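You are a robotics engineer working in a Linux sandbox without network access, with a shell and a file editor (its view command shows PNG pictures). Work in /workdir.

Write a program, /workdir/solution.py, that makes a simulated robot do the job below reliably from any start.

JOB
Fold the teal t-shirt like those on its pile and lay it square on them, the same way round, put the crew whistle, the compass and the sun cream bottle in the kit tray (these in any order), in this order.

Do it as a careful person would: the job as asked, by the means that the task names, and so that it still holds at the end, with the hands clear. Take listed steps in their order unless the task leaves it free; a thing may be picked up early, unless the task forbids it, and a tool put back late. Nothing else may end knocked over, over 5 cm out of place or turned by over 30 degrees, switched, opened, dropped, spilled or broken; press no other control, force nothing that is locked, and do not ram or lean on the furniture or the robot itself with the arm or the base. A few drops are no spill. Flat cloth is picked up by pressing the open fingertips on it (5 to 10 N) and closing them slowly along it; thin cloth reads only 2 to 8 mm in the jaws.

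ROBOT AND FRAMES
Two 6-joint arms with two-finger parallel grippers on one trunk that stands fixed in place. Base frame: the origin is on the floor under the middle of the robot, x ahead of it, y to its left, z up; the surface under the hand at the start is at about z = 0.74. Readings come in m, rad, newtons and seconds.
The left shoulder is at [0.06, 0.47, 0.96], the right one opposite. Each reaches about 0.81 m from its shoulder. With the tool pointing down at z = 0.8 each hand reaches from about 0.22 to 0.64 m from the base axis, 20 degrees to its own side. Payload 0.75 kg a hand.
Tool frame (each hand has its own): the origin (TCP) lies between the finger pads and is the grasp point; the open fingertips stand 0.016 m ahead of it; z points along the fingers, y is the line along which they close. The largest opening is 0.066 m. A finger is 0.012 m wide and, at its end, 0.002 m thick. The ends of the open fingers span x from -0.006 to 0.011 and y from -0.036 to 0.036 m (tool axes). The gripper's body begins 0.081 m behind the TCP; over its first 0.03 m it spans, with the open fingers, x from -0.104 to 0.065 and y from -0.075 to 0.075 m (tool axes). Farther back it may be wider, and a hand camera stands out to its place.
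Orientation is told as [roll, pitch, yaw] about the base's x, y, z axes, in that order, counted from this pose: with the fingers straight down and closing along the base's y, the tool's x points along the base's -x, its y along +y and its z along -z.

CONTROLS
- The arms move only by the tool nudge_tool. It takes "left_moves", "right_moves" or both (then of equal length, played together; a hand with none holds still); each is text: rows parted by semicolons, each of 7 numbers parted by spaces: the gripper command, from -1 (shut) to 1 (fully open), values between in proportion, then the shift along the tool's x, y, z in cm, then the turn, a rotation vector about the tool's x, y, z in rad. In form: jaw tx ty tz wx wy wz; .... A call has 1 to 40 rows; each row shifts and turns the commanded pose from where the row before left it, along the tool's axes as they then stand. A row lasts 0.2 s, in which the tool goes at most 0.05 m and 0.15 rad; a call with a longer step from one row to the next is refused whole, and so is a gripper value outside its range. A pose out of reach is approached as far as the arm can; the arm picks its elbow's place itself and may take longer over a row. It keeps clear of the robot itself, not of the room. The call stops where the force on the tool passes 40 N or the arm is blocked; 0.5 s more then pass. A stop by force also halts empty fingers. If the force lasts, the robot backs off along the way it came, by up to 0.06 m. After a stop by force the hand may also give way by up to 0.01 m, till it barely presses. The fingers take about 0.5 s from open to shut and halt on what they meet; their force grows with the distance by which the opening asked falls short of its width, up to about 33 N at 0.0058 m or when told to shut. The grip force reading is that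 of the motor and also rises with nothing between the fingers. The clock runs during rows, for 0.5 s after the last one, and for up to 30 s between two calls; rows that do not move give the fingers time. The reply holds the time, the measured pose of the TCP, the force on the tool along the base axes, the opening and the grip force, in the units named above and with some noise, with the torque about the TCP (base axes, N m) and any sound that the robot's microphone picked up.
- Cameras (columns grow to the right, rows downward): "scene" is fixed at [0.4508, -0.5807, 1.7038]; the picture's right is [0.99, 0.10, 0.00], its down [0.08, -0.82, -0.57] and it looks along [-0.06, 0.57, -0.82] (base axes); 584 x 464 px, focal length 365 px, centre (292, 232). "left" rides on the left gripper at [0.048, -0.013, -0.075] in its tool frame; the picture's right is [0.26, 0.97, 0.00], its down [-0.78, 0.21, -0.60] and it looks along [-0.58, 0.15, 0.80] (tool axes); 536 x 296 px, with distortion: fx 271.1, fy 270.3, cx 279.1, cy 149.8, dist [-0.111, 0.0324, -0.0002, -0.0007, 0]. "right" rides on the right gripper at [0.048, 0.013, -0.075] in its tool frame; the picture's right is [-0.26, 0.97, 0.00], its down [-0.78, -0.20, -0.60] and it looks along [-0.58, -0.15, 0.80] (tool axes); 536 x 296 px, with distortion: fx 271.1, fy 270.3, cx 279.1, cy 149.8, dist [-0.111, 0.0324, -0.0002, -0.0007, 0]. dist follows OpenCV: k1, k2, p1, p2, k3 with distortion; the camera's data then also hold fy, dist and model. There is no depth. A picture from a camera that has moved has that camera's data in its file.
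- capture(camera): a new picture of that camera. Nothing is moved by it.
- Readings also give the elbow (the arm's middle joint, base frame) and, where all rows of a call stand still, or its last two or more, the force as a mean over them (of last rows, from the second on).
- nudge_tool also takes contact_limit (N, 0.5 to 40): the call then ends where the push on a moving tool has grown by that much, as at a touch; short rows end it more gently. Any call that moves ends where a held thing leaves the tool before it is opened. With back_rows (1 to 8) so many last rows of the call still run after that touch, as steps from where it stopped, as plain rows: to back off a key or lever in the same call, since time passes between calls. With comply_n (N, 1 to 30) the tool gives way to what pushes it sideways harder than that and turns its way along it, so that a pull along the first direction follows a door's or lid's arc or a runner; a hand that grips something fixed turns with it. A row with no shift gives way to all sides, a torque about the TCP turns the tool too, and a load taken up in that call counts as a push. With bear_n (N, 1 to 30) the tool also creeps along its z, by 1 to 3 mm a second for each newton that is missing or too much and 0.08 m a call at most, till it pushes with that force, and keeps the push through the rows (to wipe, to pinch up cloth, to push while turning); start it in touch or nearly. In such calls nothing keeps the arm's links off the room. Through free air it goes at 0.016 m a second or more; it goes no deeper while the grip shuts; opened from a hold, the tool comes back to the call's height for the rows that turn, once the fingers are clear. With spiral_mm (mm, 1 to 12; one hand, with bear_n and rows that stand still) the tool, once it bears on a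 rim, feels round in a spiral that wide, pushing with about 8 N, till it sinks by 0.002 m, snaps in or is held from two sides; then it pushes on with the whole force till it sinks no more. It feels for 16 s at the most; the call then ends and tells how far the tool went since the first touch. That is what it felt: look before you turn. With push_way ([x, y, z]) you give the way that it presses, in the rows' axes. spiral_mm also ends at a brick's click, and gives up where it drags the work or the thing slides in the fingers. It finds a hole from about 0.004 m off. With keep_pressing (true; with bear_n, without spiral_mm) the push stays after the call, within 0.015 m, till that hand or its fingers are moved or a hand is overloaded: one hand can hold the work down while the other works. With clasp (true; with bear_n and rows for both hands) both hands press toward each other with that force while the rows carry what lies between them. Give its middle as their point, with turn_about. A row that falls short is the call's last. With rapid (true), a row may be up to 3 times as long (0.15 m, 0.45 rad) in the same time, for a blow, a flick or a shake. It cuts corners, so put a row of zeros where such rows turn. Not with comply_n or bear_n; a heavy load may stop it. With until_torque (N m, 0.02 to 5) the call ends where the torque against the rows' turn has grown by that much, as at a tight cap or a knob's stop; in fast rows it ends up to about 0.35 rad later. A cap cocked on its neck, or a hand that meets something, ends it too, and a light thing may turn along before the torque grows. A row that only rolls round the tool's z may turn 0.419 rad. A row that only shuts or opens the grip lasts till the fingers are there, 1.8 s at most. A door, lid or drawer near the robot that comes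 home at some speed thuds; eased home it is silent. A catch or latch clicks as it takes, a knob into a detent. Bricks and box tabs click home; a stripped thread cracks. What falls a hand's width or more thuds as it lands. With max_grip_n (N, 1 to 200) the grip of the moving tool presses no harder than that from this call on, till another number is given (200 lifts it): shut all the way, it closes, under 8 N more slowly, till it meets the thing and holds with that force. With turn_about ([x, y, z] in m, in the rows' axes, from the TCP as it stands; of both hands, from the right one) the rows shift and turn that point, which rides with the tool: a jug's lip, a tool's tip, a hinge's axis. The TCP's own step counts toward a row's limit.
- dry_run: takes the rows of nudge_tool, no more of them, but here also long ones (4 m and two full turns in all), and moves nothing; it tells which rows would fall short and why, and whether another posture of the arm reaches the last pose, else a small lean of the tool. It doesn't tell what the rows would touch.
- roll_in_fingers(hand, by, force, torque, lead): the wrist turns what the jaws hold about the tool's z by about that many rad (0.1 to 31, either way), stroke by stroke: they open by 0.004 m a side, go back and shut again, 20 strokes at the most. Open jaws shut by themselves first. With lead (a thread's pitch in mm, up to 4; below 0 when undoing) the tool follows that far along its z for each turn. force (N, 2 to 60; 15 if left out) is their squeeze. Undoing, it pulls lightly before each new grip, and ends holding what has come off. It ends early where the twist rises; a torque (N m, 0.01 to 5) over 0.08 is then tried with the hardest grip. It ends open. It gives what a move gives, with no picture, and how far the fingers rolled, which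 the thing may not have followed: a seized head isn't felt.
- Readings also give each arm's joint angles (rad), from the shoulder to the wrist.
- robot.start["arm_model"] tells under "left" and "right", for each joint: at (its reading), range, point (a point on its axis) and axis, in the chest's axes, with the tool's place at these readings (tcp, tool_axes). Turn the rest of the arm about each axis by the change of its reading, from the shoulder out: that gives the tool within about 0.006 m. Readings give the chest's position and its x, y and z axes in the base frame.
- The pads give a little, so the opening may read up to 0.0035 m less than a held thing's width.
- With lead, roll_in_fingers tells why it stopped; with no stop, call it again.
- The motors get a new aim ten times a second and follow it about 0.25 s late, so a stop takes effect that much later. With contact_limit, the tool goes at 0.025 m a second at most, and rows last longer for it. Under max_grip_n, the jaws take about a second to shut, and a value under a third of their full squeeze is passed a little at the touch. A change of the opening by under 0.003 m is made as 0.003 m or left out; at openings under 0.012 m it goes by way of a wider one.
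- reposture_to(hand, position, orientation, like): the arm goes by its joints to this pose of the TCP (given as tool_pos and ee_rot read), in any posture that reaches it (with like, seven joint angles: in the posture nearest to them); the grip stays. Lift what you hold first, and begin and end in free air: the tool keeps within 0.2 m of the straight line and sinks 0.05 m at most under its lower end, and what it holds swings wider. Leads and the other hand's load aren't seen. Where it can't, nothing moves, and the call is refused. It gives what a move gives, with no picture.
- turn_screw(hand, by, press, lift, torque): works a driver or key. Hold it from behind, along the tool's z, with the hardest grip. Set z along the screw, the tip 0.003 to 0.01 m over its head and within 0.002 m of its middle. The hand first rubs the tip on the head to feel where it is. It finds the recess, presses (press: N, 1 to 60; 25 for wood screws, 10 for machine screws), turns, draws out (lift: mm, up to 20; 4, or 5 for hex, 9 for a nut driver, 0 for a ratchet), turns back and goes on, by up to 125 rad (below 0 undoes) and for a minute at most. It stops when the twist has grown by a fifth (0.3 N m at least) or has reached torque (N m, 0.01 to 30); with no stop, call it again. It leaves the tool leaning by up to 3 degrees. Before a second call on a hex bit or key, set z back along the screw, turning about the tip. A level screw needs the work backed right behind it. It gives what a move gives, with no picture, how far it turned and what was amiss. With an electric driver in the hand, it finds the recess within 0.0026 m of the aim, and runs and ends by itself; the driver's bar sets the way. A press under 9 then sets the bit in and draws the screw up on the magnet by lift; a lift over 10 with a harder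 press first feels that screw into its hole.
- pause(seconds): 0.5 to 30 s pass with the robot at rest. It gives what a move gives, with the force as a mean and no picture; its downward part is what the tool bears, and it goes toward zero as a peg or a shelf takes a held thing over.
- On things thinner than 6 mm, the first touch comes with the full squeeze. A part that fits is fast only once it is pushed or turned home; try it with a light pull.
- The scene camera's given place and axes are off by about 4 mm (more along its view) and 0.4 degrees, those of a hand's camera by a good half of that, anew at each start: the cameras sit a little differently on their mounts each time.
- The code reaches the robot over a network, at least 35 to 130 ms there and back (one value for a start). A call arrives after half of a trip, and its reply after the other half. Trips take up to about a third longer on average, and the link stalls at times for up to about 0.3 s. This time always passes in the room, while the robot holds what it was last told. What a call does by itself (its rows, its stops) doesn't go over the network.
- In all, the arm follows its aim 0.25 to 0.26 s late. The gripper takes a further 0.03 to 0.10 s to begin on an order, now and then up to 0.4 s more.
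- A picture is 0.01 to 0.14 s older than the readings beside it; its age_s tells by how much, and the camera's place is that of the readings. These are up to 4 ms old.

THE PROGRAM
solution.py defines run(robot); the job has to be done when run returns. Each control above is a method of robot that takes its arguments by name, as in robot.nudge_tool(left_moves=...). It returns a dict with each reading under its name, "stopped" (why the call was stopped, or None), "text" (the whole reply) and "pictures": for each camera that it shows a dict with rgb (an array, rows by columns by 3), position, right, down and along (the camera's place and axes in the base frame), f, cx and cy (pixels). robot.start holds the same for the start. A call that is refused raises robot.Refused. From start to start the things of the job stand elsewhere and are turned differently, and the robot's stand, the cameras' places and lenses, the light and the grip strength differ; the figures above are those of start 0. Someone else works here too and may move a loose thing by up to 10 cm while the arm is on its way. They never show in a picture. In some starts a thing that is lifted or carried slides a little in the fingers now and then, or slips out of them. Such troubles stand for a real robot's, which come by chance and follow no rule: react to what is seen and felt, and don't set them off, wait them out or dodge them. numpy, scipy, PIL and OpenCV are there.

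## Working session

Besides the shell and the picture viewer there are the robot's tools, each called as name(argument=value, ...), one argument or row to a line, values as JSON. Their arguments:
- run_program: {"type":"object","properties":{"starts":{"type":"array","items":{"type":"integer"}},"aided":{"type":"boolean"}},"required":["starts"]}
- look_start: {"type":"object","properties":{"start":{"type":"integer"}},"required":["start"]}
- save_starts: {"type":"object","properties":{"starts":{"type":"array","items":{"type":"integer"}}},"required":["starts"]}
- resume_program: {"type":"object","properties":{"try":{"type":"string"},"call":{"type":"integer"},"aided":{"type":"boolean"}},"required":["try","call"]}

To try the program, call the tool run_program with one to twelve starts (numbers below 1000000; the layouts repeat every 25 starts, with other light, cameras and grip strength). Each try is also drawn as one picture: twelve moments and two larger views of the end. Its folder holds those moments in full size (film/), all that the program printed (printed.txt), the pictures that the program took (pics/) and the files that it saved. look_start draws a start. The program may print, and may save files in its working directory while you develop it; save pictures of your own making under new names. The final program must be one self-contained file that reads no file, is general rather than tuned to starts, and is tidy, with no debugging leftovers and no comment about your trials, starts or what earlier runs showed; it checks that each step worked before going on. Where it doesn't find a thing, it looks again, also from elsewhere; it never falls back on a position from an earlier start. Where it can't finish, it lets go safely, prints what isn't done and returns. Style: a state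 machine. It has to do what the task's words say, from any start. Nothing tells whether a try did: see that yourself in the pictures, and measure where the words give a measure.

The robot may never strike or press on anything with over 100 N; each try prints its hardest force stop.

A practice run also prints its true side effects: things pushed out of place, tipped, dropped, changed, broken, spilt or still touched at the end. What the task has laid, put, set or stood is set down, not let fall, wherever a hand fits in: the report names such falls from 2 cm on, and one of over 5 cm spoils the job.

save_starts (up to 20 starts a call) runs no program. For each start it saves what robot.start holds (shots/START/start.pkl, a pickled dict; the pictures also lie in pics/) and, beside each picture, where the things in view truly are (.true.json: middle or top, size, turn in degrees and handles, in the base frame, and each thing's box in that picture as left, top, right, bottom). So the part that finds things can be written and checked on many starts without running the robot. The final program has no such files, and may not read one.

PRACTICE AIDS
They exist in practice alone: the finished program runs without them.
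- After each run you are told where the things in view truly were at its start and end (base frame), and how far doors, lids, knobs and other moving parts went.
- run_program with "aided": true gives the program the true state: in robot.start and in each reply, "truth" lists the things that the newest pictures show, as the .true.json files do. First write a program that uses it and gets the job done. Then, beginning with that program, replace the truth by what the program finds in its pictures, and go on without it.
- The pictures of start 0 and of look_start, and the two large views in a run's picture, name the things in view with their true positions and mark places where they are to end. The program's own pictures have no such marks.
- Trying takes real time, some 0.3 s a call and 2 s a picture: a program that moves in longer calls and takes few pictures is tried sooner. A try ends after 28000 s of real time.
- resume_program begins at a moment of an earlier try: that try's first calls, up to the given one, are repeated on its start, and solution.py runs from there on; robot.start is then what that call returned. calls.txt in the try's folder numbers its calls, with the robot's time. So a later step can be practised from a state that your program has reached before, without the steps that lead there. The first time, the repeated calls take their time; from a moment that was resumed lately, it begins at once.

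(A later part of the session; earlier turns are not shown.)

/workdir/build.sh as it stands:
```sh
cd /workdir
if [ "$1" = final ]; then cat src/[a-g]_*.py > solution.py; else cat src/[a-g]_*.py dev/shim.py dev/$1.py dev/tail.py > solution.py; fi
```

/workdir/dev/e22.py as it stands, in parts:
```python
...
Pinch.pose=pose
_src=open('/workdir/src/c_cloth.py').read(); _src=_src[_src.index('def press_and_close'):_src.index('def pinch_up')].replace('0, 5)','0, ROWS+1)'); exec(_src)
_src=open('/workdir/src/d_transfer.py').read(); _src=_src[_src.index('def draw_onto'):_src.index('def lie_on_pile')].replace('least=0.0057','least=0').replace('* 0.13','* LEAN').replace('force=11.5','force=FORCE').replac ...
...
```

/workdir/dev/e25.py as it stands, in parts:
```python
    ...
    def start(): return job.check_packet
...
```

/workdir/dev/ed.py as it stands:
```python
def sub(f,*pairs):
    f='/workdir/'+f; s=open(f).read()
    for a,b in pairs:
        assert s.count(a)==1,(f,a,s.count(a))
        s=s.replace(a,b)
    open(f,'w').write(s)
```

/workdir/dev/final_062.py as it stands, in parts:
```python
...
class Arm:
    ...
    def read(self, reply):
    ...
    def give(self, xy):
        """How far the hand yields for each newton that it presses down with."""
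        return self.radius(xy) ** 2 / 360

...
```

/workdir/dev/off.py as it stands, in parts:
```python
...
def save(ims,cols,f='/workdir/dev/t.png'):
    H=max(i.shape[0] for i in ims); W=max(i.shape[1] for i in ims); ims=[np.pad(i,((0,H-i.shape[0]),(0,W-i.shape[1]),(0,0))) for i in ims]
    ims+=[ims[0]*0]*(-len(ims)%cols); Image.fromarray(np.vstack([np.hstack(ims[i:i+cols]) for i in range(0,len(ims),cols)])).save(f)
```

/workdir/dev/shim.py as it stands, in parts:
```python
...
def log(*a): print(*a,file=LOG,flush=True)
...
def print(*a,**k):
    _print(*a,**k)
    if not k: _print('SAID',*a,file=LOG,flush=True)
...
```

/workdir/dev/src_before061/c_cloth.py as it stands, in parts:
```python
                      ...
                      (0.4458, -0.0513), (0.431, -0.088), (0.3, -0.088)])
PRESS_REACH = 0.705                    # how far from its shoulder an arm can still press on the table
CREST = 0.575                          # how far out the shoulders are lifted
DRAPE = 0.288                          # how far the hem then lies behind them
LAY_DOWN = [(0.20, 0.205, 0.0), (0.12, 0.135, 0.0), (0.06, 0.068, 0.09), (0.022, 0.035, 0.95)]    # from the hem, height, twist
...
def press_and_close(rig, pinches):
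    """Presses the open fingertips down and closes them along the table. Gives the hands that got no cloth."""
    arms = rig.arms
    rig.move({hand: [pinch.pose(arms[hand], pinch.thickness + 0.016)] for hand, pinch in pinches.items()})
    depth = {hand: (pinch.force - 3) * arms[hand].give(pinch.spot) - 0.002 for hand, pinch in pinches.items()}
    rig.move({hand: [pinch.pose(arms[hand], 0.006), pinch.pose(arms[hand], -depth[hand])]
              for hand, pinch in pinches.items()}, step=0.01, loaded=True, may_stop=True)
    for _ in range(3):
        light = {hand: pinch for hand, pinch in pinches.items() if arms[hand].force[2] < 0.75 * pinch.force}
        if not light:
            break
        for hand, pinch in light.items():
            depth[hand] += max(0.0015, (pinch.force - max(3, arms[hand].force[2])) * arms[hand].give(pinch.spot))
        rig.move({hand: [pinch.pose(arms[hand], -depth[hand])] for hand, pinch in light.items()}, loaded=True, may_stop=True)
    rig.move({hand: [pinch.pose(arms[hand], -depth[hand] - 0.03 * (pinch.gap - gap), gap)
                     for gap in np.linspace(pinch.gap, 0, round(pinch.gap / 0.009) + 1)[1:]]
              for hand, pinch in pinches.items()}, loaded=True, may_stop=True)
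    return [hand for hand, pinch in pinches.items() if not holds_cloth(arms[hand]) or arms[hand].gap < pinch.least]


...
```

```bash
cd /workdir && cat src/a_core.py; cat src/g_job.py
```

```text
"""Folds the teal t-shirt onto its pile, then packs the compass, the whistle and the sun cream in the kit tray.

The shirt lies face down with its collar away from the robot. Its outline first serves to calibrate the cameras and
the arms. Its sides are then folded in and its shoulders brought over to the hem, and the packet is swung round on
the table and drawn onto the pile. The small things are found by colour and silhouette; one that the tray's hand
cannot reach is passed on by way of the middle of the table.
"""
import math
from collections import Counter

import cv2
import numpy as np
from scipy.optimize import minimize
from scipy.spatial.transform import Rotation

TABLE = 0.74
FINGERTIP = 0.016                      # fingertips ahead of the TCP
OPEN = 0.066
HANDS = ('left', 'right')
SIDE = {'left': 1, 'right': -1}
DOWN = np.diag([-1.0, 1.0, -1.0])      # the tool's axes with the fingers straight down


class Failed(Exception):
    """A step cannot be done."""


# ---------------------------------------------------------------- geometry

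def turn(vector):
    return cv2.Rodrigues(np.asarray(vector, float))[0]


def turn_of(matrix):
    return Rotation.from_matrix(matrix).as_rotvec()


def heading(angle):
    return np.array([math.cos(angle), math.sin(angle)])


def wrap(angle, period=2 * math.pi):
    return (angle + period / 2) % period - period / 2


def unit(vectors):
    return vectors / (np.linalg.norm(vectors, axis=-1, keepdims=True) + 1e-12)


def tool_axes(yaw, lean):
    return turn([lean[1], -lean[0], 0.0]) @ turn([0.0, 0.0, yaw]) @ DOWN


class Frame:
    """A frame on the table: u runs along its heading, v to the left of that."""

    def __init__(self, origin, angle):
        self.origin, self.angle = np.array(origin, float), float(angle)
        self.u, self.v = heading(angle), heading(angle + math.pi / 2)

    def at(self, u, v):
        return self.origin + u * self.u + v * self.v

    def world(self, points):
        return self.origin + np.asarray(points) @ np.array([self.u, self.v])

    def local(self, points):
        return (np.asarray(points)[..., :2] - self.origin) @ np.array([self.u, self.v]).T

    def moved(self, u=0.0, v=0.0, angle=0.0):
        return Frame(self.at(u, v), self.angle + angle)


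class Pose:
    """A hand's aim: the point between its fingertips, its yaw, where its fingers lean to (rad) and its gap."""

    def __init__(self, xy, z, yaw=0.0, lean=(0.0, 0.0), gap=0.0):
        self.xy, self.z, self.yaw, self.lean, self.gap = np.array(xy, float), z, yaw, np.array(lean, float), gap

    @property
    def point(self):
        return np.r_[self.xy, self.z]

    @property
    def axes(self):
        return tool_axes(self.yaw, self.lean)

    def but(self, by=(0.0, 0.0), up=0.0, **changes):
        pose = Pose(**{**vars(self), **changes})
        pose.xy += by
        pose.z += up
        return pose

    def shifted(self, vector):
        """The pose shifted along the tool's own axes."""
        x, y, z = self.axes @ vector
        return self.but(by=(x, y), up=z)

    def toward(self, other, part):
        return Pose(**{name: mine + (vars(other)[name] - mine) * part for name, mine in vars(self).items()})


# ---------------------------------------------------------------- arms

class Arm:
    """One arm's kinematics. It turns poses into rows, allowing for the joints' offsets, friction and sag."""

    JOINTS = [0, 1, 3, 4, 5, 6]

    def __init__(self, name, start):
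        model, chest = start['arm_model'][name], np.array(start['chest position'])
        self.name, self.side = name, SIDE[name]
        self.home_angles = np.array(model['at'])[self.JOINTS]
        self.pivots = np.array(model['point'])[self.JOINTS] + chest
        self.joint_axes = unit(np.array(model['axis'])[self.JOINTS])
        self.home_tcp = np.array(model['tcp']) + chest
        self.home_axes = Rotation.from_matrix(np.array(model['tool_axes']).T).as_matrix()
        self.shoulder = self.pivots[1]
        self.offsets = np.zeros(6)     # true joint angles less their readings
        self.play = np.zeros(6)        # which way each joint last moved, -1 to 1
        self.read(start)
        self.goal = Pose(self.tip[:2], self.tip[2], gap=self.gap if self.gap > 0.012 else 0.0)
        self.stand()

    def read(self, reply):
        self.readings = np.array(reply[self.name + '_joint angles'])[self.JOINTS]
        self.force = np.array(reply.get(self.name + '_mean force', reply[self.name + '_force']))
        self.gap = reply[self.name + '_finger_gap']
        self.told_tcp = np.array(reply[self.name + '_tool_pos'])
        self.told_axes = Rotation.from_euler('xyz', reply[self.name + '_ee_rot']).as_matrix() @ DOWN
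        tcp, self.axes, _ = self.forward(self.readings + self.offsets)
        self.tip = tcp + FINGERTIP * self.axes[:, 2]

    def forward(self, angles):
        """The TCP, the tool's axes and the Jacobian."""
        rotation, shift, axes, pivots = np.eye(3), np.zeros(3), [], []
        for axis, pivot, angle in zip(self.joint_axes, self.pivots, angles - self.home_angles):
            axes.append(rotation @ axis)
            pivots.append(rotation @ pivot + shift)
            step = turn(axis * angle)
            shift, rotation = shift + rotation @ (pivot - step @ pivot), rotation @ step
        tcp, axes = rotation @ self.home_tcp + shift, np.array(axes)
        return tcp, rotation @ self.home_axes, np.vstack([np.cross(axes, tcp - np.array(pivots)).T, axes.T])

    def inverse(self, pose, begin):
        """The joint angles near these that give a pose; the same ones if it is out of reach."""
        (tcp, axes), angles = self.place(pose), begin
        for _ in range(20):
            at, now, jacobian = self.forward(angles)
            error = np.r_[tcp - at, turn_of(axes @ now.T)]
            if np.abs(error).max() < 2e-5:
                return angles
            angles = angles + np.linalg.solve(jacobian.T @ jacobian + 1e-5 * np.eye(6), jacobian.T @ error)
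        return begin

    def radius(self, xy):
        return float(np.linalg.norm(xy[:2] - self.shoulder[:2]))

    def give(self, xy):
        """How far the hand yields for each newton that it presses down with."""
        return self.radius(xy) ** 2 / 360

    def margins(self, tip, axes):
        """The reach that the arm has to spare, and how far its wrist is from the straight posture where it would flip."""
        upper, fore, hand = 0.3059, 0.3, 0.2 + FINGERTIP
        wrist = tip - hand * axes[:, 2] - self.shoulder
        span = np.linalg.norm(wrist)
        rise = math.asin(wrist[2] / span)
        raised = math.acos(np.clip((upper ** 2 + span ** 2 - fore ** 2) / (2 * upper * span), -1, 1))
        fore_dip = math.asin(upper / fore * min(0.98, math.sin(raised))) - rise
        bend = math.atan2(-axes[2, 2], axes[:2, 2] @ unit(wrist[:2])) - fore_dip
        return min(0.592 - span, 0.1 * (rise + raised - 0.21)), bend - 0.22

    def leaning(self, pose):
        """The pose with the fingers leant outward as far as the reach needs, but never so far that the wrist is straight."""
        outward = unit(pose.xy - self.shoulder[:2])

        def way_to_lean(tilt):
            reach, bend = self.margins(pose.point, tool_axes(pose.yaw, pose.lean + outward * tilt))
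            return -1 if bend < 0 else int(reach < 0)

        way, bad, good = way_to_lean(0.0), 0.0, 0.0
        while way and way_to_lean(good) == way and abs(good) < 0.9:
            bad, good = good, good + 0.1 * way
        while abs(good - bad) > 1e-3:
            middle = (bad + good) / 2
            bad, good = (middle, good) if way_to_lean(middle) == way else (bad, middle)
        return pose.but(lean=pose.lean + outward * good)

    def place(self, pose):
        """The TCP and the tool's axes for a pose."""
        axes = self.leaning(pose).axes
        return pose.point - FINGERTIP * axes[:, 2], axes

    def friction(self, xy):
        return np.array([0.0032, 0.011 + 0.018 * self.radius(xy), 0.0105, 0.0025, 0.0045, 0.004])

    def command_for(self, xy):
        sag = np.array([0.0, 0.048 * self.radius(xy), 0.008, 0.0, 0.0, 0.0])
        return self.forward(self.angles - self.offsets + self.friction(xy) * self.play - sag)[:2]

    def settle(self):
        """Takes the command to be the one under which the arm would rest where it is."""
        self.angles = self.readings + self.offsets
        self.command = self.command_for(self.tip)

    def stand(self):
        """Makes the present pose the goal, as after a stop."""
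        self.play[:] = 0
        self.settle()
        lean = unit(self.axes[:2, 2]) * math.acos(min(1.0, -self.axes[2, 2]))
        level = tool_axes(0.0, lean).T @ self.axes
        yaw = self.goal.yaw + wrap(-math.atan2(level[1, 0], level[0, 0]) - self.goal.yaw)
        self.goal = Pose(self.tip[:2], self.tip[2], yaw, lean, self.goal.gap)

    def steps_to(self, pose, step):
        places = [self.place(self.goal.toward(pose, part)) for part in np.linspace(0, 1, 7)]
        longest = max(max(np.linalg.norm(b[0] - a[0]) / step, np.linalg.norm(turn_of(a[1].T @ b[1])) / 0.13)
                      for a, b in zip(places, places[1:]))
        return max(1, math.ceil(6 * longest))

    def aim(self, pose):
        angles = self.inverse(pose, self.angles)
        self.play = np.clip(self.play + (angles - self.angles) / (0.3 * self.friction(pose.xy)), -1, 1)
        self.angles, self.goal = angles, pose
        return self.command_for(pose.xy)

    def rows_needed(self, command):
        return max(1, math.ceil(max(np.linalg.norm(command[0] - self.command[0]) / 0.0495,
                                    np.linalg.norm(turn_of(self.command[1].T @ command[1])) / 0.149)))

    def rows(self, command, count):
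        tcp, axes = self.command
        shift, spin = (command[0] - tcp) / count, turn_of(axes.T @ command[1]) / count
        self.command = command
        jaw = np.clip(2 * self.goal.gap / OPEN - 1, -1, 1)
        return ['%.3f %.4f %.4f %.4f %.5f %.5f %.5f' % (jaw, *(100 * shift @ axes @ turn(spin * i)), *spin)
                for i in range(count)]


# ---------------------------------------------------------------- pictures

class View:
    """A picture and the place of its camera. A hand's camera is placed through the joint readings."""

    def __init__(self, camera, picture, arm, errors):
        self.camera, self.rgb, self.arm = camera, np.asarray(picture['rgb']), arm
        self.lens = np.array([[picture['f'], 0, picture['cx']],
                              [0, picture.get('fy', picture['f']), picture['cy']], [0, 0, 1.0]])
        self.distortion = np.array(picture.get('dist', np.zeros(5)), float)
        self.mount = np.array(picture['position'])
        self.mount_axes = np.array([picture['right'], picture['down'], picture['along']]).T
        if arm:
            self.readings = arm.readings
            self.mount = arm.told_axes.T @ (self.mount - arm.told_tcp)
            self.mount_axes = arm.told_axes.T @ self.mount_axes
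        self.position, self.axes = self.placed(errors)

    def placed(self, errors):
        """The camera's place and axes, given its mount's turn and shift and, on a hand, the joints' offsets."""
        position, axes = self.mount + errors[3:6], turn(errors[:3]) @ self.mount_axes
        if not self.arm:
            return position, axes
        tcp, tool, _ = self.arm.forward(self.readings + errors[6:])
        return tcp + tool @ position, tool @ axes

    def rays(self, pixels):
        """Directions in the camera's own axes."""
        pixels = np.asarray(pixels, float).reshape(-1, 1, 2) + 0.5
        flat = cv2.undistortPoints(pixels, self.lens, self.distortion).reshape(-1, 2)
        return np.c_[flat, np.ones(len(flat))]

    def on_level(self, pixels, z):
        return meet_level(self.position, self.rays(pixels) @ self.axes.T, z)

    def project(self, points):
        """Pixels; those of points far outside the field of view are put off the picture."""
        seen = (np.asarray(points, float) - self.position) @ self.axes
        depth = np.maximum(seen[..., 2], 1e-4)
        x, y = np.clip(seen[..., 0] / depth, -2, 2), np.clip(seen[..., 1] / depth, -2, 2)
        k1, k2, p1, p2, k3 = self.distortion
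        r2 = x * x + y * y
        gain = np.where(r2 < 2.5, 1 + r2 * (k1 + r2 * (k2 + r2 * k3)), 1.0)
        x, y = x * gain + 2 * p1 * x * y + p2 * (r2 + 2 * x * x), y * gain + p1 * (r2 + 2 * y * y) + 2 * p2 * x * y
        return np.stack([x, y], -1) * self.lens.diagonal()[:2] + self.lens[:2, 2] - 0.5

    def sample(self, image, xy, z):
        """The image's values at a grid of places on a level; 0 where they are out of view."""
        pixels = self.project(np.dstack([xy, np.full(xy.shape[:2], z)])).astype(np.float32)
        return cv2.remap(image, pixels[..., 0], pixels[..., 1], cv2.INTER_LINEAR)


def meet_level(position, rays, z):
    return position[:2] + rays[:, :2] * ((z - position[2]) / np.minimum(rays[:, 2], -1e-3))[:, None]


def grid(frame, u_range, v_range, cell):
    u, v = np.meshgrid(np.arange(*u_range, cell), np.arange(*v_range, cell), indexing='ij')
    return frame.world(np.dstack([u, v]))


def square(size):
    return np.ones((size, size), np.uint8)


# ---------------------------------------------------------------- the robot

class Rig:
    """Moves the hands through poses and takes pictures."""

    def __init__(self, robot):
        self.robot = robot
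        self.arms = {hand: Arm(hand, robot.start) for hand in HANDS}
        self.errors = {'scene': np.zeros(6), 'left': np.zeros(12), 'right': np.zeros(12)}
        self.reply = robot.start

    def take(self, reply):
        for arm in self.arms.values():
            arm.read(reply)
        self.reply = reply
        return reply

    def correct(self, errors):
        self.errors = errors
        for hand, arm in self.arms.items():
            arm.offsets = errors[hand][6:]
            arm.read(self.reply)
            arm.settle()
            arm.goal = arm.goal.but(xy=arm.tip[:2], z=arm.tip[2])

    def look(self, camera):
        picture = self.robot.capture(camera=camera)['pictures'][camera]
        return View(camera, picture, self.arms.get(camera), self.errors[camera])

    def move(self, paths, step=0.04, loaded=False, may_stop=False, **options):
        """Takes each hand through its list of poses, in time with the other. False if it stopped and may."""
        arms = [self.arms[hand] for hand in paths]
        rows = {hand: [] for hand in paths}
        for i in range(max(map(len, paths.values()))):
            legs = [(arm, arm.goal, path[min(i, len(path) - 1)]) for arm, path in zip(arms, paths.values())]
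            steps = max(arm.steps_to(end, step) for arm, _, end in legs)
            for j in range(1, steps + 1):
                commands = [arm.aim(begin.toward(end, j / steps)) for arm, begin, end in legs]
                count = max(arm.rows_needed(command) for arm, command in zip(arms, commands))
                for arm, command in zip(arms, commands):
                    rows[arm.name] += arm.rows(command, count)
        stopped = short = None
        for i in range(0, len(rows[arms[0].name]), 40):
            moves = {hand + '_moves': '; '.join(rows[hand][i:i + 40]) for hand in paths}
            try:
                reply = self.take(self.robot.nudge_tool(**moves, **options))
                stopped, short = reply['stopped'], 'out of reach' in reply['text']
            except self.robot.Refused as refusal:
                stopped = str(refusal)
            if stopped or short:
                break
        for arm in arms:
            if stopped or short and not loaded:
                arm.stand()
            elif not loaded:
                arm.settle()
        if stopped and not may_stop:
            raise Failed('a move was stopped: ' + stopped)
        return not (stopped or short)

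    def lower(self, hand, z):
        """Lowers a hand to a height, or till it touches. Short plain steps tell the joints' friction from a touch."""
        arm = self.arms[hand]
        for _ in range(3):
            self.move({hand: [arm.goal.but(z=max(z, arm.tip[2] - 0.003))]}, may_stop=True)
            if arm.force[2] > 12:
                break
            below = arm.goal.but(xy=arm.tip[:2], z=z)
            if self.move({hand: [below]}, step=0.005, may_stop=True, contact_limit=11) or arm.tip[2] < z + 0.006:
                break

    def grip(self, hands, gap):
        """Opens or shuts the fingers, and waits till they are there."""
        for hand in hands:
            self.arms[hand].goal = self.arms[hand].goal.but(gap=gap)
        self.take(self.robot.nudge_tool(**{hand + '_moves': '%.3f 0 0 0 0 0 0' % min(1, 2 * gap / OPEN - 1) for hand in hands}))

    def clears_body(self, hand, pose):
        """Whether the controller would take the hand straight to the pose."""
        arm = self.arms[hand]
        halfway = arm.inverse(arm.goal.toward(pose, 0.5), arm.angles)
        tcp, axes = arm.forward(arm.inverse(pose, halfway) - arm.offsets)[:2]
        row = '%.3f %.3f %.3f %.3f %.4f %.4f %.4f' % (2 * pose.gap / OPEN - 1, *(100 * (tcp - arm.told_tcp) @ arm.told_axes),
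                                                      *turn_of(arm.told_axes.T @ axes))
        return 'body' not in self.robot.dry_run(**{hand + '_moves': row})['text']

    def nearer_hand(self, xy):
        return min(HANDS, key=lambda hand: self.arms[hand].radius(xy))

    def look_down(self, hand, xy, z, yaw=None):
        """A picture of a place on the table from a hand's camera at about this height, between the open fingers."""
        arm = self.arms[hand]
        yaw = arm.side * math.pi / 2 if yaw is None else yaw
        camera, sight = np.array([0.048, -0.013 * arm.side, -0.075 - FINGERTIP]), (-0.44, 0.143 * arm.side, 1.0)
        pose = Pose(xy, z - 0.1, yaw, -0.41 * heading(yaw) - 0.13 * arm.side * heading(yaw + math.pi / 2), OPEN)
        for _ in range(8):
            axes = arm.place(pose)[1]
            pose = pose.but(by=0.4 * (xy - meet_level(pose.point + axes @ camera, (axes @ sight)[None], TABLE)[0]))
        self.move({hand: [arm.goal.but(z=max(0.92, arm.goal.z)), pose]})
        return self.look(hand)

    def park(self, hands=HANDS):
        """Lifts the hands and takes them to their own sides."""
        paths = {}
        for hand in hands:
            goal, parked = self.arms[hand].goal, Pose((0.30, 0.5 * SIDE[hand]), 0.98, gap=0.036)
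            if np.linalg.norm(goal.point - parked.point) > 0.01:
                paths[hand] = [goal.but(z=max(0.92, goal.z)), parked]
        if paths:
            self.move(paths)

    def make_room(self, hand):
        """Parks the other hand if it is near the middle of the table."""
        self.park([other for other in HANDS if other != hand and self.arms[other].goal.xy[1] * SIDE[other] < 0.3])

    def let_go_safely(self):
        """Lowers whatever a hand holds till it touches, opens the hand with its fingertips off the table and lifts it."""
        for hand, arm in self.arms.items():
            arm.stand()
            if arm.tip[2] < TABLE + 0.004:
                self.move({hand: [arm.goal.but(z=TABLE + 0.008)]}, may_stop=True)
            elif arm.goal.gap == 0 and arm.gap > 0.001 and arm.tip[2] > TABLE + 0.025:
                self.lower(hand, TABLE + 0.008)
            self.grip([hand], min(OPEN, max(0.036, arm.gap + 0.012)))
            self.move({hand: [arm.goal.but(z=max(0.92, arm.goal.z))]}, may_stop=True)


# ---------------------------------------------------------------- the job

MOST_VISITS = 8                        # to one state, for one thing


class Job:
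    """The state machine. Each state does one step, checks it and gives the next state."""

    def __init__(self, robot):
        self.rig = Rig(robot)
        self.survey = Survey(self.rig)
        self.shirt = self.shoulder_views = self.guess = self.packet = self.pile = None
        self.sleeves_out, self.brushed, self.side_pinches = HANDS, 0, 0
        self.tray = self.thing = self.seen = self.load = None
        self.stacked, self.packed, self.to_pack = False, set(), list(KIT)

    def run(self):
        retry_from = {self.find_shirt: self.find_shirt, self.fold_sleeves: self.check_sleeves, self.pick_up: self.find_thing,
                      **dict.fromkeys((self.swing, self.brush_collar, self.stack), self.check_packet),
                      **dict.fromkeys((self.check_tray, self.find_thing, self.pass_on, self.put_in_tray), self.check_tray)}
        state, visits = self.find_shirt, Counter()
        while state:
            visits[state, self.thing] += 1
            if visits[state, self.thing] > MOST_VISITS:
                print('%s: tried too often' % state.__name__)
                state = self.give_up
            try:
                state = state()
            except Exception as reason:
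                print('%s: %s' % (state.__name__, reason))
                self.rig.let_go_safely()
                state = retry_from.get(state)
        self.finish()

    def give_up(self):
        """Leaves a thing of the kit that cannot be packed and goes on with the next. Anything else ends the job."""
        if not self.thing:
            return None
        self.to_pack.remove(self.thing)
        self.thing = None
        return self.check_tray

    def finish(self):
        self.rig.let_go_safely()
        try:
            self.rig.park()
        except Failed as reason:
            print('park: %s' % reason)
        undone = [] if self.stacked else ['the t-shirt is not folded square onto its pile']
        undone += ['the %s is not in the kit tray' % thing.name for thing in KIT if thing not in self.packed]
        print('Not done: ' + '; '.join(undone) if undone else 'The job is done.')

    def find_shirt(self):
        rig, sought = self.rig, (OUTLINE, CLOTH, 0.42, (0.1, -0.7), (0.95, 0.7))
        rig.park()
        scene = rig.look('scene')
        shirt = find_shape(scene, *sought)
        if shirt:
            shirt = calibrate([scene], shirt)[0]
        else:
            shirt = find_shape(rig.look_down('right', np.array([0.42, 0.0]), 1.22), *sought)
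        if not shirt:
            raise Failed('the flat shirt is not to be seen')
        shirt, errors, fits = calibrate([scene] + calibration_views(rig, shirt), shirt)
        if min(fits['left'], fits['right']) < 0.6:
            raise Failed("the hands' pictures do not fit the shirt's outline")
        rig.correct(errors)
        self.survey.note(scene)
        self.shirt = shirt
        return self.fold_hem

    def fold_hem(self):
        self.shirt = fold_hem_corners(self.rig, self.shirt)
        return self.fold_sleeves

    def fold_sleeves(self):
        fold_sleeves(self.rig, self.shirt, self.sleeves_out)
        return self.check_sleeves

    def check_sleeves(self):
        shirt = self.shirt
        self.shoulder_views = {hand: self.rig.look_down(hand, shirt.at(0.36, SIDE[hand] * 0.09), 1.05, -SIDE[hand] * 0.6)
                               for hand in HANDS}
        self.sleeves_out = [hand for hand, view in self.shoulder_views.items()
                            if cloth_area(view, shirt, (0.2, 0.42), sorted((SIDE[hand] * 0.14, SIDE[hand] * 0.22))) > 0.003]
        return self.fold_sleeves if self.sleeves_out else self.fold_in_half

    def fold_in_half(self):
        self.guess = fold_in_half(self.rig, self.shirt, self.shoulder_views)
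        return self.check_packet

    def check_packet(self):
        self.packet = find_packet(self.rig, self.guess)
        self.guess = self.packet.frame
        self.pile = find_pile(self.rig, self.pile, self.packet.middle.origin[1] - 0.12)
        if abs(wrap(self.packet.frame.angle - self.pile.frame.angle)) > 0.45:
            return self.swing
        return self.brush_collar if self.packet.length < 0.214 and self.brushed < 2 else self.stack

    def swing(self):
        self.guess = swing_round(self.rig, self.packet, self.pile.frame.angle)
        return self.check_packet

    def brush_collar(self):
        self.brushed += 1
        brush_collar(self.rig, self.packet)
        return self.check_packet

    def stack(self):
        self.side_pinches += 1
        draw_onto(self.rig, self.packet, self.pile, inset=0.044 if self.side_pinches == 1 else 0.054)
        return self.check_stack

    def check_stack(self):
        for yaw in (-1.57, -0.7):
            overhang, aligned = lie_on_pile(self.rig.look_down('right', self.pile.middle.at(0, 0.04), 1.2, yaw), self.pile)
            self.stacked = overhang < 0.03 and aligned
            if self.stacked:
                break
        if overhang > 0.06:
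            raise Failed('the shirt has not come onto the pile')
        return self.check_tray

    def check_tray(self):
        self.tray = self.survey.locate(TRAY)
        self.packed = {thing for thing in KIT if inside_tray(self.survey.latest[thing], self.tray)}
        return self.find_thing

    def find_thing(self):
        for self.thing in self.to_pack:
            if self.thing not in self.packed:
                self.seen = self.survey.locate(self.thing)
                if not inside_tray(self.seen, self.tray):
                    return self.pick_up
                self.packed.add(self.thing)
        return None

    def pick_up(self):
        rig, place = self.rig, self.seen.frame.origin
        packer = rig.nearer_hand(self.tray.frame.origin)
        hand = packer if rig.arms[packer].radius(place) < 0.64 else rig.nearer_hand(place)
        self.load = pick_up(rig, hand, self.thing, self.seen, self.survey.others(self.thing))
        return self.put_in_tray if hand == packer else self.pass_on

    def pass_on(self):
        arm = self.load.arm
        via = np.array([np.clip(arm.goal.xy[0], 0.45, 0.58), arm.side * 0.1])
        relay = max(RELAYS, key=lambda spot: min([0.06] + [other.distance(spot) for other in self.survey.others(self.thing)]))
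        if not self.deliver([via], [Pose(relay, TABLE, yaw) for yaw in turns_of(0.0, math.pi / 8)]):
            raise Failed('the %s met something on its way down' % self.thing.name)
        return self.check_tray

    def put_in_tray(self):
        if self.deliver([], places_in_tray(self.load, self.tray)):
            return self.check_tray
        print('put_in_tray: the %s met something on its way down' % self.thing.name)
        return self.pass_on

    def deliver(self, via, places):
        """Sets the load down at the easiest of these places, planning anew when it slides. False if the place is blocked."""
        load = self.load
        obstacles = [(other.distance, other.shape.top) for other in self.survey.others(self.thing)]
        obstacles.append((self.pile.distance, PILE_TOP + 0.035 - TABLE))
        for corners in (via, [], [], []):
            place = load.easiest(places)
            try:
                arrived = carry(load, corners, place, obstacles)
            finally:
                self.survey.seen[self.thing] = self.seen.at(load.place.xy)
            if arrived and set_down(load, place):
                return True
            if arrived and not load.has_slid():
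                return False
            print('the %s slid in the fingers' % self.thing.name)
        raise Failed('the %s keeps sliding' % self.thing.name)


def run(robot):
    Job(robot).run()
```

```bash
cd /workdir && cat dev/shim.py dev/full.py dev/tail.py | head -150; bash build.sh full
```

```text
# ================= dev shim
import os, re, time, pickle, traceback, sys as _sys
from PIL import Image
np.set_printoptions(precision=3, suppress=True, linewidth=200)
LOG=open('log.txt','w'); T0=time.time()
def log(*a): print(*a,file=LOG,flush=True)
_print=print
def print(*a,**k):
    _print(*a,**k)
    if not k: _print('SAID',*a,file=LOG,flush=True)
START=int(re.findall(r'start(\d+)',os.getcwd())[-1]) if 'start' in os.getcwd() else 0
_move,_look,_take,_init,_correct,_clears=Rig.move,Rig.look,Rig.take,Rig.__init__,Rig.correct,Rig.clears_body
class G: n=0; truth=None; rig=None; state=''
def init(s,robot):
    if 'arm_model' not in robot.start: robot.start['arm_model']=pickle.load(open('/workdir/shots/0/start.pkl','rb'))['arm_model']
    _init(s,robot); G.truth=robot.start.get('truth'); G.rig=s
def take(s,reply):
    G.n+=1
    for l in reply['text'].split('\n'):
        if any(w in l for w in ('short','sound','heard','reach','body','thud')): log('      !',l[:230])
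    if reply.get('stopped'): log('      ! STOP',reply['stopped'][:150])
    return _take(s,reply)
def move(s,paths,*a,**k):
    f=_sys._getframe(1)
    try: return _move(s,paths,*a,**k)
    finally:
        for h in paths:
            A=s.arms[h]
            log(f"{f.f_code.co_name[:10]:10s} c{G.n} t={s.reply['time']:.0f}/{time.time()-T0:.0f} {h[0]} {np.round(A.tip,3)} e={np.round((A.tip-paths[h][-1].point)*1000)} yaw={A.goal.yaw:.1f} tilt={math.degrees(math.acos(min(1,-A.axes[2,2]))):.0f} F={np.round(A.force)} gap={A.gap}")
def clears(s,hand,pose):
    ok=_clears(s,hand,pose); G.n+=1
    if not ok: log('   body',pose.point,round(pose.yaw,2),pose.lean)
    return ok
def thing(name):
    c=[t for t in G.truth or [] if t['name']==name and 'centre' in t]
    return max(c,key=lambda t:t['centre'][2]) if c else None
def look(s,camera,name=None):
    out=s.robot.capture(camera=camera); G.n+=1; v=View(camera,out['pictures'][camera],s.arms.get(camera),s.errors[camera]); name=name or f'{G.state}_{camera[0]}'
    k=0
    while os.path.exists(f'{name}{k}.pkl'): k+=1
    name=f'{name}{k}'; p=dict(out['pictures'][camera]); p.update(position=v.position,right=v.axes[:,0],down=v.axes[:,1],along=v.axes[:,2],truth=out.get('truth'))
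    pickle.dump(p,open(name+'.pkl','wb')); v.name=name; log('   pic',name,'c%d'%G.n)
    if out.get('truth'): G.truth=out['truth']
    return v
def correct(s,errors):
    pickle.dump(errors,open('errors.pkl','wb')); _correct(s,errors)
Rig.move,Rig.look,Rig.take,Rig.__init__,Rig.correct,Rig.clears_body=move,look,take,init,correct,clears
def spy(name,show):
    f=globals()[name]
    def g(*a,**k):
        r=f(*a,**k); t=show(r,*a)
        if t is not None: log('  ',name,t)
        return r
    globals()[name]=g
fr=lambda f:'(%.3f,%.3f,%.2f)'%(*f.origin,f.angle)
spy('press_and_close',lambda r,rig,p:'PINCH %s %s'%(G.state,{h[0]:rig.arms[h].gap for h in p}))
spy('measure_packet',lambda r,v,g,z:'%s %s L=%.3f W=%.3f rel %s %.2f'%(v.name,fr(r.frame),r.length,r.width,g.local(r.frame.origin),wrap(r.frame.angle-g.angle)) if r else 'NONE')
spy('find_thing',lambda r,v,t,*a:'%s %s %s shape%d fit=%.2f view=%.2f'%(v.name,t.name[:7],fr(r.frame),t.shapes.index(r.shape),r.fit,r.in_view) if r else None)
spy('calibrate',lambda r,*a:'%s %s'%(fr(r[0]),{k:round(float(v),2) for k,v in r[2].items()}))
spy('lie_on_pile',lambda r,*a:'STACK %s'%(r,))
spy('pick_up',lambda r,rig,h,t,*a:'PICK %s tilt %.2f gap %s'%(t.name,r.grip[2],rig.arms[h].gap))
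spy('fit_grip',lambda r,v,t,b,c,g:'GRIP %s was %s is %s fit %.2f truth %s'%(v.name,g*(1000,1000,57.3),np.round(r[0]*(1000,1000,57.3)),r[1],[(q['centre'],q['tilt'],q['foot_top_z']) for q in G.truth or [] if 'cream' in q['name']]))
def wrap_state(n):
    f=getattr(Job,n)
    def g(self):
        G.state=n; log('STATE',n,'c%d'%G.n)
        pickle.dump({k:(vars(v) if isinstance(v,Frame) else (vars(v.frame),v.length,v.width)) for k,v in vars(self).items() if isinstance(v,(Frame,Packet))},open(n+'_state.pk','wb'))
        r=f(self)
        return r
    g.__name__=n; setattr(Job,n,g)
for n in 'find_shirt fold_hem fold_sleeves check_sleeves fold_in_half check_packet swing brush_collar stack check_stack find_thing pick_up pass_on put_in_tray check_tray'.split():
    if hasattr(Job,n): wrap_state(n)
_inv=Arm.inverse
def inv(s,pose,begin):
    a=_inv(s,pose,begin); tcp=s.place(pose)[0]
    if a is begin and np.linalg.norm(s.forward(a)[0]-tcp)>1e-4: print('NOCONV',G.state,_sys._getframe(1).f_code.co_name,s.name,tcp)
    return a
Arm.inverse=inv

_run=run
def run(robot):
    try: _run(robot)
    except Exception:
        import traceback; log('CRASH',traceback.format_exc())
```

run_program(
  starts=[868],
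)

```text
start 868: the program ran to its end; ended at 278 s after 167 calls; force stops 0; side effects: none; picture: runs/064_start868/film.png
truly, at the start (base frame, m): teal t-shirt middle [0.411, 0.0, 0.742], its own corners (two of the hem, then the upper outer ends) [[0.18, -0.167, 0.742], [0.18, 0.166, 0.742], [0.526, 0.252, 0.743], [0.526, -0.252, 0.743]], the middle of its top edge [0.614, 0.0, 0.742], 100% lying open; crew whistle middle [0.587, 0.303, 0.75], turned 105.0 degrees; kit tray top [0.313, 0.386, 0.744], turned -81.0 degrees; compass middle [0.325, 0.589, 0.749], turned 21.0 degrees; sun cream bottle middle [0.534, -0.298, 0.783], turned -43.0 degrees; kit tray middle [0.313, 0.386, 0.757], turned -81.0 degrees
truly, at the end (base frame, m): teal t-shirt middle [0.291, -0.386, 0.796], its own corners (two of the hem, then the upper outer ends) [[0.363, -0.358, 0.792], [0.367, -0.394, 0.793], [0.327, -0.354, 0.79], [0.334, -0.425, 0.798]], the middle of its top edge [0.404, -0.379, 0.783], 26% lying open; crew whistle middle [0.338, 0.35, 0.754], turned -171.0 degrees; kit tray top [0.313, 0.386, 0.744], turned -81.0 degrees; compass middle [0.327, 0.411, 0.753], turned -60.0 degrees; sun cream bottle middle [0.279, 0.377, 0.787], turned 10.0 degrees; folded teal t-shirt middle [0.305, -0.382, 0.771], turned -89.0 degrees; folded teal t-shirt middle [0.303, -0.38, 0.75], turned -92.0 degrees; kit tray middle [0.313, 0.386, 0.757], turned -81.0 degrees
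The job is done.
```

```bash
cd /workdir; awk '/STATE stack/,/STATE check_tray/' runs/064_start868/log.txt | cut -c1-200; cat > solution.py <<'E'
def run(robot):
    print(robot.start['text'][:1200])
E
```

```text
STATE stack c75
hover      c76 t=132/753 r [ 0.338 -0.103  0.815] e=[-1.  1.  1.] yaw=-0.1 tilt=8 F=[2. 1. 3.] gap=0.063
press_and_ c77 t=133/755 r [ 0.339 -0.105  0.78 ] e=[ 0. -1. -0.] yaw=-0.1 tilt=7 F=[1. 2. 4.] gap=0.063
press_and_ c78 t=135/766 r [ 0.338 -0.102  0.748] e=[-0.  1.  8.] yaw=-0.1 tilt=7 F=[-3. -5. 22.] gap=0.0635
press_and_ c79 t=137/794 r [ 0.348 -0.068  0.75 ] e=[ 8.  5. 14.] yaw=-0.1 tilt=26 F=[ 0. -2. 16.] gap=0.0088
   press_and_close PINCH stack {'r': 0.0088}
draw       c80 t=138/813 r [ 0.351 -0.043  0.8  ] e=[1. 1. 0.] yaw=-0.1 tilt=0 F=[-5. -7.  1.] gap=0.0083
draw       c81 t=144/872 r [ 0.309 -0.43   0.804] e=[-0. -1.  2.] yaw=0.0 tilt=0 F=[-0. -1.  3.] gap=0.0083
let_go     c83 t=151/925 r [ 0.311 -0.459  0.889] e=[1. 0. 1.] yaw=0.0 tilt=0 F=[ 1.  0. -5.] gap=0.0253
STATE check_stack c83
look_down  c84 t=155/930 r [ 0.308 -0.347  1.101] e=[-1. -0.  1.] yaw=-1.6 tilt=25 F=[ 2.  0. -3.] gap=0.066
   pic check_stack_r0 c85
   lie_on_pile STACK (np.float64(0.009108443901979166), True)
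STATE check_tray c85
```

resume_program(
  try="063_start868",
  call=80,
)

```text
start 868: the program ran to its end; ended at 136 s after 0 calls; force stops 1, the hardest at 46 N; side effects: crew tee is still touched; picture: runs/065_start868/film.png
truly, at the start (base frame, m): teal t-shirt middle [0.411, 0.0, 0.742], its own corners (two of the hem, then the upper outer ends) [[0.18, -0.167, 0.742], [0.18, 0.166, 0.742], [0.526, 0.252, 0.743], [0.526, -0.252, 0.743]], the middle of its top edge [0.614, 0.0, 0.742], 100% lying open; crew whistle middle [0.587, 0.303, 0.75], turned 105.0 degrees; kit tray top [0.313, 0.386, 0.744], turned -81.0 degrees; compass middle [0.325, 0.589, 0.749], turned 21.0 degrees; sun cream bottle middle [0.534, -0.298, 0.783], turned -43.0 degrees; kit tray middle [0.313, 0.386, 0.757], turned -81.0 degrees
truly, at the end (base frame, m): teal t-shirt middle [0.347, -0.04, 0.752], its own corners (two of the hem, then the upper outer ends) [[0.436, -0.02, 0.749], [0.422, -0.065, 0.748], [0.384, -0.03, 0.75], [0.358, -0.056, 0.753]], the middle of its top edge [0.453, -0.068, 0.742], 26% lying open; crew whistle middle [0.587, 0.303, 0.75], turned 105.0 degrees; kit tray top [0.313, 0.386, 0.744], turned -81.0 degrees; compass middle [0.325, 0.589, 0.749], turned 21.0 degrees; sun cream bottle middle [0.534, -0.298, 0.783], turned -43.0 degrees; folded teal t-shirt middle [0.303, -0.38, 0.75], turned -92.0 degrees; folded teal t-shirt middle [0.305, -0.382, 0.771], turned -89.0 degrees; kit tray middle [0.313, 0.386, 0.757], turned -81.0 degrees
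time: 136.3
left_tool_pos: [0.2922, 0.498, 0.9975]
left_ee_rot: [-0.005, 0.0, -0.091]
left_force: [0.0, 0.5, 0.0]
left_moment: [0.05, -0.09, -0.02]
left_finger_gap: 0.037
left_finger_force: 0.1
left_joint angles: [-0.124, -0.389, 0.0, 2.171, 0.005, 1.361, -0.216]
left_elbow: [0.0019, 0.4628, 1.2599]
right_tool_pos: [0.3461, -0.1218, 0.7597]
right_ee_rot: [0.129, 0.024, -0.152]
right_force: [-0.6, 1.1, 3.0]
right_moment: [0.1, -0.12, -0.03]
right_finger_gap: 0.0605
right_finger_force: 0.0
right_joint angles: [0.843, 0.611, 0.0, 1.752, 0.143, 0.689, 0.888]
right_elbow: [0.207, -0.3052, 1.172]
right joints allow a turn about the tool's z of: [2.094, -3.84]
chest position: [-0.0002, -0.0001, 0.96]
chest axes: [[1.0, 0.0, 0.0], [0.0, 1.0, 0.0], [0.0, 0.0, 1.0]]
stops so far: 1, the hardest at 46 N
stopped in row 1 (right hand): the force on the tool passed its limit at 46 N (the readings are from after the stop); the commanded pose is now the measured one
```

```bash
cd /workdir && bash build.sh final && cmp solution.py dev/final_062.py && echo restored; python3 - <<'E'
import glob,re,numpy as np
rows=[]
for f in sorted(glob.glob('runs/0[4-6]*/log.txt')):
    L=open(f).read().split('\n'); st=None; buf=[]
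    for l in L:
        if l.startswith('STATE'): st=l.split()[1]; buf=[]
        if st=='stack':
            if l.startswith('press_and_') or 'STOP' in l: buf.append(l)
            if 'PINCH stack' in l:
                P=[b for b in buf if b.startswith('press_and_')]
                def g(b):
                    tip=np.array(re.search(r' r \[([^\]]*)\]',b).group(1).split(),float); F=np.array(re.search(r'F=\[([^\]]*)\]',b).group(1).split(),float); e=np.array(re.search(r'e=\[([^\]]*)\]',b).group(1).split(),float)
                    return tip,F,e
                if len(P)>=3:
                    t,F,e=g(P[-2]); t2,F2,e2=g(P[-1]); t0,F0,_=g(P[0])
                    rows.append((np.hypot(t[0]-.06,t[1]+.47),f[5:17],len(P)-2,F0[2],F[2],e[2],t[2],F2[2],e2[2],re.search(r"'r': ([\d.]+)",l).group(1),any('STOP' in b for b in buf)))
                buf=[]
rows=[r for r in rows if r[1]>='047']
for r in sorted(rows): print('%.3f %s n=%d F0=%3.0f Fpress=%3.0f e=%2.0f z=%.3f Fclosed=%3.0f e=%2.0f gap=%s %s'%r)
E
```

```text
restored
0.412 048_start770 n=1 F0=  2 Fpress= 15 e= 3 z=0.744 Fclosed= 13 e= 9 gap=0.0063 False
0.415 048_start745 n=1 F0=  2 Fpress= 19 e= 2 z=0.743 Fclosed= 14 e= 8 gap=0.0068 False
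0.436 048_start795 n=1 F0=  3 Fpress= 12 e= 2 z=0.743 Fclosed= 10 e= 8 gap=0.009 False
0.454 048_start768 n=1 F0=  2 Fpress= 12 e= 4 z=0.745 Fclosed= 15 e=11 gap=0.0069 False
0.461 064_start868 n=1 F0=  4 Fpress= 22 e= 8 z=0.748 Fclosed= 16 e=14 gap=0.0088 False
0.496 047_start745 n=1 F0=  1 Fpress= 10 e= 1 z=0.742 Fclosed= 10 e= 5 gap=0.0079 False
0.522 048_start740 n=1 F0=  3 Fpress= 10 e= 3 z=0.742 Fclosed=  5 e=11 gap=0.0077 False
0.523 048_start753 n=1 F0=  2 Fpress= 11 e= 6 z=0.745 Fclosed=  4 e=13 gap=0.0063 False
0.524 048_start773 n=1 F0=  2 Fpress= 12 e= 5 z=0.744 Fclosed=  5 e=11 gap=0.0077 False
0.525 048_start750 n=2 F0=  3 Fpress= 10 e= 8 z=0.742 Fclosed= 12 e=14 gap=0.0082 False
0.526 055_start800 n=1 F0=  1 Fpress= 13 e= 8 z=0.747 Fclosed= 14 e=13 gap=0.0061 False
0.529 047_start732 n=1 F0=  2 Fpress=  9 e= 4 z=0.743 Fclosed=  4 e=14 gap=0.0062 False
0.530 055_start740 n=2 F0=  3 Fpress= 13 e= 7 z=0.743 Fclosed=  9 e=16 gap=0.0084 False
0.533 047_start737 n=1 F0=  3 Fpress= 14 e= 5 z=0.744 Fclosed=  5 e=12 gap=0.0084 False
0.534 055_start829 n=2 F0=  2 Fpress= 12 e= 6 z=0.742 Fclosed=  5 e=14 gap=0.0086 False
0.540 055_start825 n=2 F0=  2 Fpress= 12 e=10 z=0.746 Fclosed= 13 e=16 gap=0.0068 False
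0.540 048_start732 n=1 F0=  2 Fpress= 13 e= 3 z=0.742 Fclosed=  5 e=11 gap=0.0074 False
0.542 047_start742 n=1 F0=  2 Fpress= 13 e= 5 z=0.743 Fclosed=  4 e=12 gap=0.0086 False
0.543 055_start732 n=2 F0=  3 Fpress= 12 e= 9 z=0.744 Fclosed=  6 e=16 gap=0.008 False
0.545 055_start828 n=1 F0=  1 Fpress= 14 e= 6 z=0.745 Fclosed=  4 e=14 gap=0.0063 False
0.546 048_start736 n=2 F0=  2 Fpress= 13 e= 8 z=0.742 Fclosed=  6 e=16 gap=0.0075 False
0.546 048_start751 n=1 F0=  2 Fpress=  9 e= 4 z=0.743 Fclosed=  4 e=13 gap=0.007 False
0.546 048_start771 n=1 F0=  1 Fpress= 16 e=11 z=0.749 Fclosed=  8 e=20 gap=0.0072 False
0.546 055_start773 n=1 F0=  1 Fpress= 12 e= 6 z=0.744 Fclosed=  6 e=10 gap=0.0084 False
0.548 047_start730 n=1 F0=  3 Fpress= 16 e= 9 z=0.747 Fclosed=  5 e=16 gap=0.0061 False
0.549 047_start746 n=1 F0=  3 Fpress= 17 e= 8 z=0.747 Fclosed=  6 e=15 gap=0.0074 False
0.549 055_start824 n=1 F0=  1 Fpress= 14 e= 8 z=0.747 Fclosed=  7 e=15 gap=0.0087 False
0.550 055_start736 n=2 F0=  2 Fpress= 12 e= 8 z=0.742 Fclosed=  4 e=15 gap=0.007 False
0.550 047_start731 n=2 F0=  1 Fpress= 14 e=11 z=0.745 Fclosed=  7 e=17 gap=0.0081 False
0.551 047_start739 n=1 F0=  2 Fpress= 15 e= 7 z=0.746 Fclosed=  6 e=12 gap=0.0082 False
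0.552 055_start827 n=1 F0=  1 Fpress= 12 e= 5 z=0.744 Fclosed=  5 e=12 gap=0.0063 False
0.552 055_start826 n=1 F0=  2 Fpress= 14 e= 8 z=0.746 Fclosed=  7 e=15 gap=0.0063 False
0.555 047_start740 n=2 F0=  3 Fpress= 12 e= 7 z=0.742 Fclosed= 11 e=15 gap=0.0074 False
0.556 047_start734 n=1 F0=  1 Fpress= 15 e= 8 z=0.746 Fclosed=  4 e=13 gap=0.0087 False
0.556 047_start736 n=2 F0=  3 Fpress= 12 e= 8 z=0.742 Fclosed=  7 e=16 gap=0.009 False
0.559 061_start848 n=2 F0=  2 Fpress= 16 e= 9 z=0.743 Fclosed= 10 e=16 gap=0.0084 False
0.564 047_start744 n=1 F0=  3 Fpress= 11 e= 7 z=0.745 Fclosed=  3 e=15 gap=0.0077 False
0.569 055_start819 n=1 F0=  2 Fpress= 20 e=10 z=0.748 Fclosed=  6 e=17 gap=0.0072 False
```

```bash
cd /workdir && python3 - <<'E'
import glob,re,numpy as np,collections
D=collections.defaultdict(list)
for f in sorted(glob.glob('runs/0[4-6]*/log.txt')):
    if f[5:8]<'047': continue
    st=None; buf=[]
    for l in open(f):
        if l.startswith('STATE'): st=l.split()[1]; buf=[]
        if l.startswith('press_and_ '): buf.append(l)
        if 'STOP' in l and 'force' in l and 'passed' in l: print(f[5:17],st,l.strip()[:120])
        if 'PINCH' in l:
            for h in 'lr':
                P=[b for b in buf if re.search(r' %s \['%h,b)]
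                if len(P)>=3: D[st].append(float(re.search(r'F=\[([^\]]*)\]',P[-2]).group(1).split()[2]))
            buf=[]
for k,v in D.items(): print(k,len(v),np.percentile(v,[0,10,50,90,97,100]))
E
grep -n -B3 -A12 "left the tool" -r runs/063_start869/printed.txt | head; ls runs/063_start869/pics | grep png | tail -28 | tr '\n' ' '; tail -60 runs/063_start869/calls.txt | tr '\n' ';'
```

```text
047_start745 pick_up ! STOP stopped in row 1 (left hand): the force on the tool passed its limit at 50 N (the readings are from after the sto
055_start819 pick_up ! STOP stopped in row 1 (left hand): the force on the tool passed its limit at 40 N (the readings are from after the sto
fold_hem 76 [ 9.    9.   11.   14.   15.75 19.  ]
fold_sleeves 74 [ 7.    7.    8.   10.   11.81 12.  ]
fold_in_half 76 [11.  11.  12.  15.5 18.5 22. ]
swing 37 [11. 12. 13. 16. 17. 17.]
stack 38 [ 9.   10.   13.   16.3  19.89 22.  ]
None 1 [16. 16. 16. 16. 16. 16.]
1:put_in_tray: a move was stopped: stopped in row 6 (left hand): the held thing left the tool; the commanded pose is now the measured one
2-The job is done.
112_left.png 115_left.png 120_left.png 122_left.png 124_left.png 132_left.png 134_left.png 137_left.png 142_left.png 144_left.png 151_left.png 153_left.png 155_left.png 160_left.png 162_left.png 164_left.png 171_left.png 173_right.png 175_right.png 179_right.png 182_right.png 189_left.png 192_right.png 195_left.png 199_left.png 203_left.png 205_left.png 212_left.png 126 204.7 s nudge_tool;127 204.8 s capture;128 208.7 s nudge_tool;129 208.8 s capture;130 209.9 s nudge_tool;131 210.9 s nudge_tool;132 211.9 s nudge_tool;133 212.0 s capture;134 212.8 s nudge_tool;135 212.9 s capture;136 215.8 s nudge_tool;137 215.9 s capture;138 216.8 s nudge_tool;139 219.5 s nudge_tool;140 220.4 s nudge_tool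;141 223.1 s nudge_tool;142 227.1 s nudge_tool;143 227.2 s capture;144 229.7 s nudge_tool;145 229.8 s capture;146 233.2 s nudge_tool;147 233.3 s capture;148 234.1 s nudge_tool;149 235.3 s nudge_tool;150 236.3 s nudge_tool;151 236.4 s capture;152 242.2 s nudge_tool;153 242.3 s capture;154 243.1 s nudge_tool;155 244.7 s nudge_tool;156 245.7 s nudge_tool;157 248.1 s nudge_tool;158 251.8 s nudge_tool;159 252.8 s nudge_tool;160 252.8 s capture;161 256.5 s nudge_tool;162 256.6 s capture;163 260.8 s nudge_tool;164 265.0 s nudge_tool;165 265.1 s capture;166 266.2 s nudge_tool;167 267.4 s nudge_tool;168 268.4 s nudge_tool;169 268.4 s capture;170 268.6 s dry_run;171 272.2 s nudge_tool;172 272.3 s capture;173 275.1 s nudge_tool;174 275.1 s capture;175 276.0 s nudge_tool;176 279.5 s nudge_tool;177 280.4 s nudge_tool;178 282.9 s nudge_tool;179 286.9 s nudge_tool;180 287.0 s capture;181 288.0 s nudge_tool;182 288.8 s nudge_tool;183 289.8 s nudge_tool;184 290.6 s nudge_tool;185 294.6 s nudge_tool;
```

```bash
cd /workdir && python3 - <<'E'
exec(open('dev/ed.py').read())
sub('src/c_cloth.py',
("PRESS_REACH = 0.705                    # how far from its shoulder an arm can still press on the table\n",
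 "PRESS_REACH = 0.705                    # how far from its shoulder an arm can still press on the table\nHARDEST_PRESS = 20.0                   # the most that a pinch may read as it closes, the joints' friction included\n"),
("""for hand, pinch in light.items()}, loaded=True, may_stop=True)
""","""for hand, pinch in light.items()}, loaded=True, may_stop=True)
    for hand, pinch in pinches.items():
        depth[hand] -= max(0.0, arms[hand].force[2] - HARDEST_PRESS) * arms[hand].give(pinch.spot)
"""))
E
bash build.sh final; diff solution.py dev/final_062.py; python3 -c "import solution"; python3 - <<'E'
from PIL import Image, ImageDraw
import os
fs=sorted(f[:-4] for f in os.listdir('/workdir/runs/063_start869/pics') if f.endswith('png'))
fs=[f for f in fs if '110'<f<'172'][:18]
W,H=402,222
im=Image.new('RGB',(W*4,H*5))
for i,f in enumerate(fs):
    a=Image.open(f'/workdir/runs/063_start869/pics/{f}.png').resize((W,H)); ImageDraw.Draw(a).text((4,4),f,fill='red'); im.paste(a,(i%4*W,i//4*H))
im.save('/workdir/dev/t2.png')
E
```

```text
612d611
< HARDEST_PRESS = 20.0                   # the most that a pinch may read as it closes, the joints' friction included
674,675d672
<     for hand, pinch in pinches.items():
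<         depth[hand] -= max(0.0, arms[hand].force[2] - HARDEST_PRESS) * arms[hand].give(pinch.spot)
```

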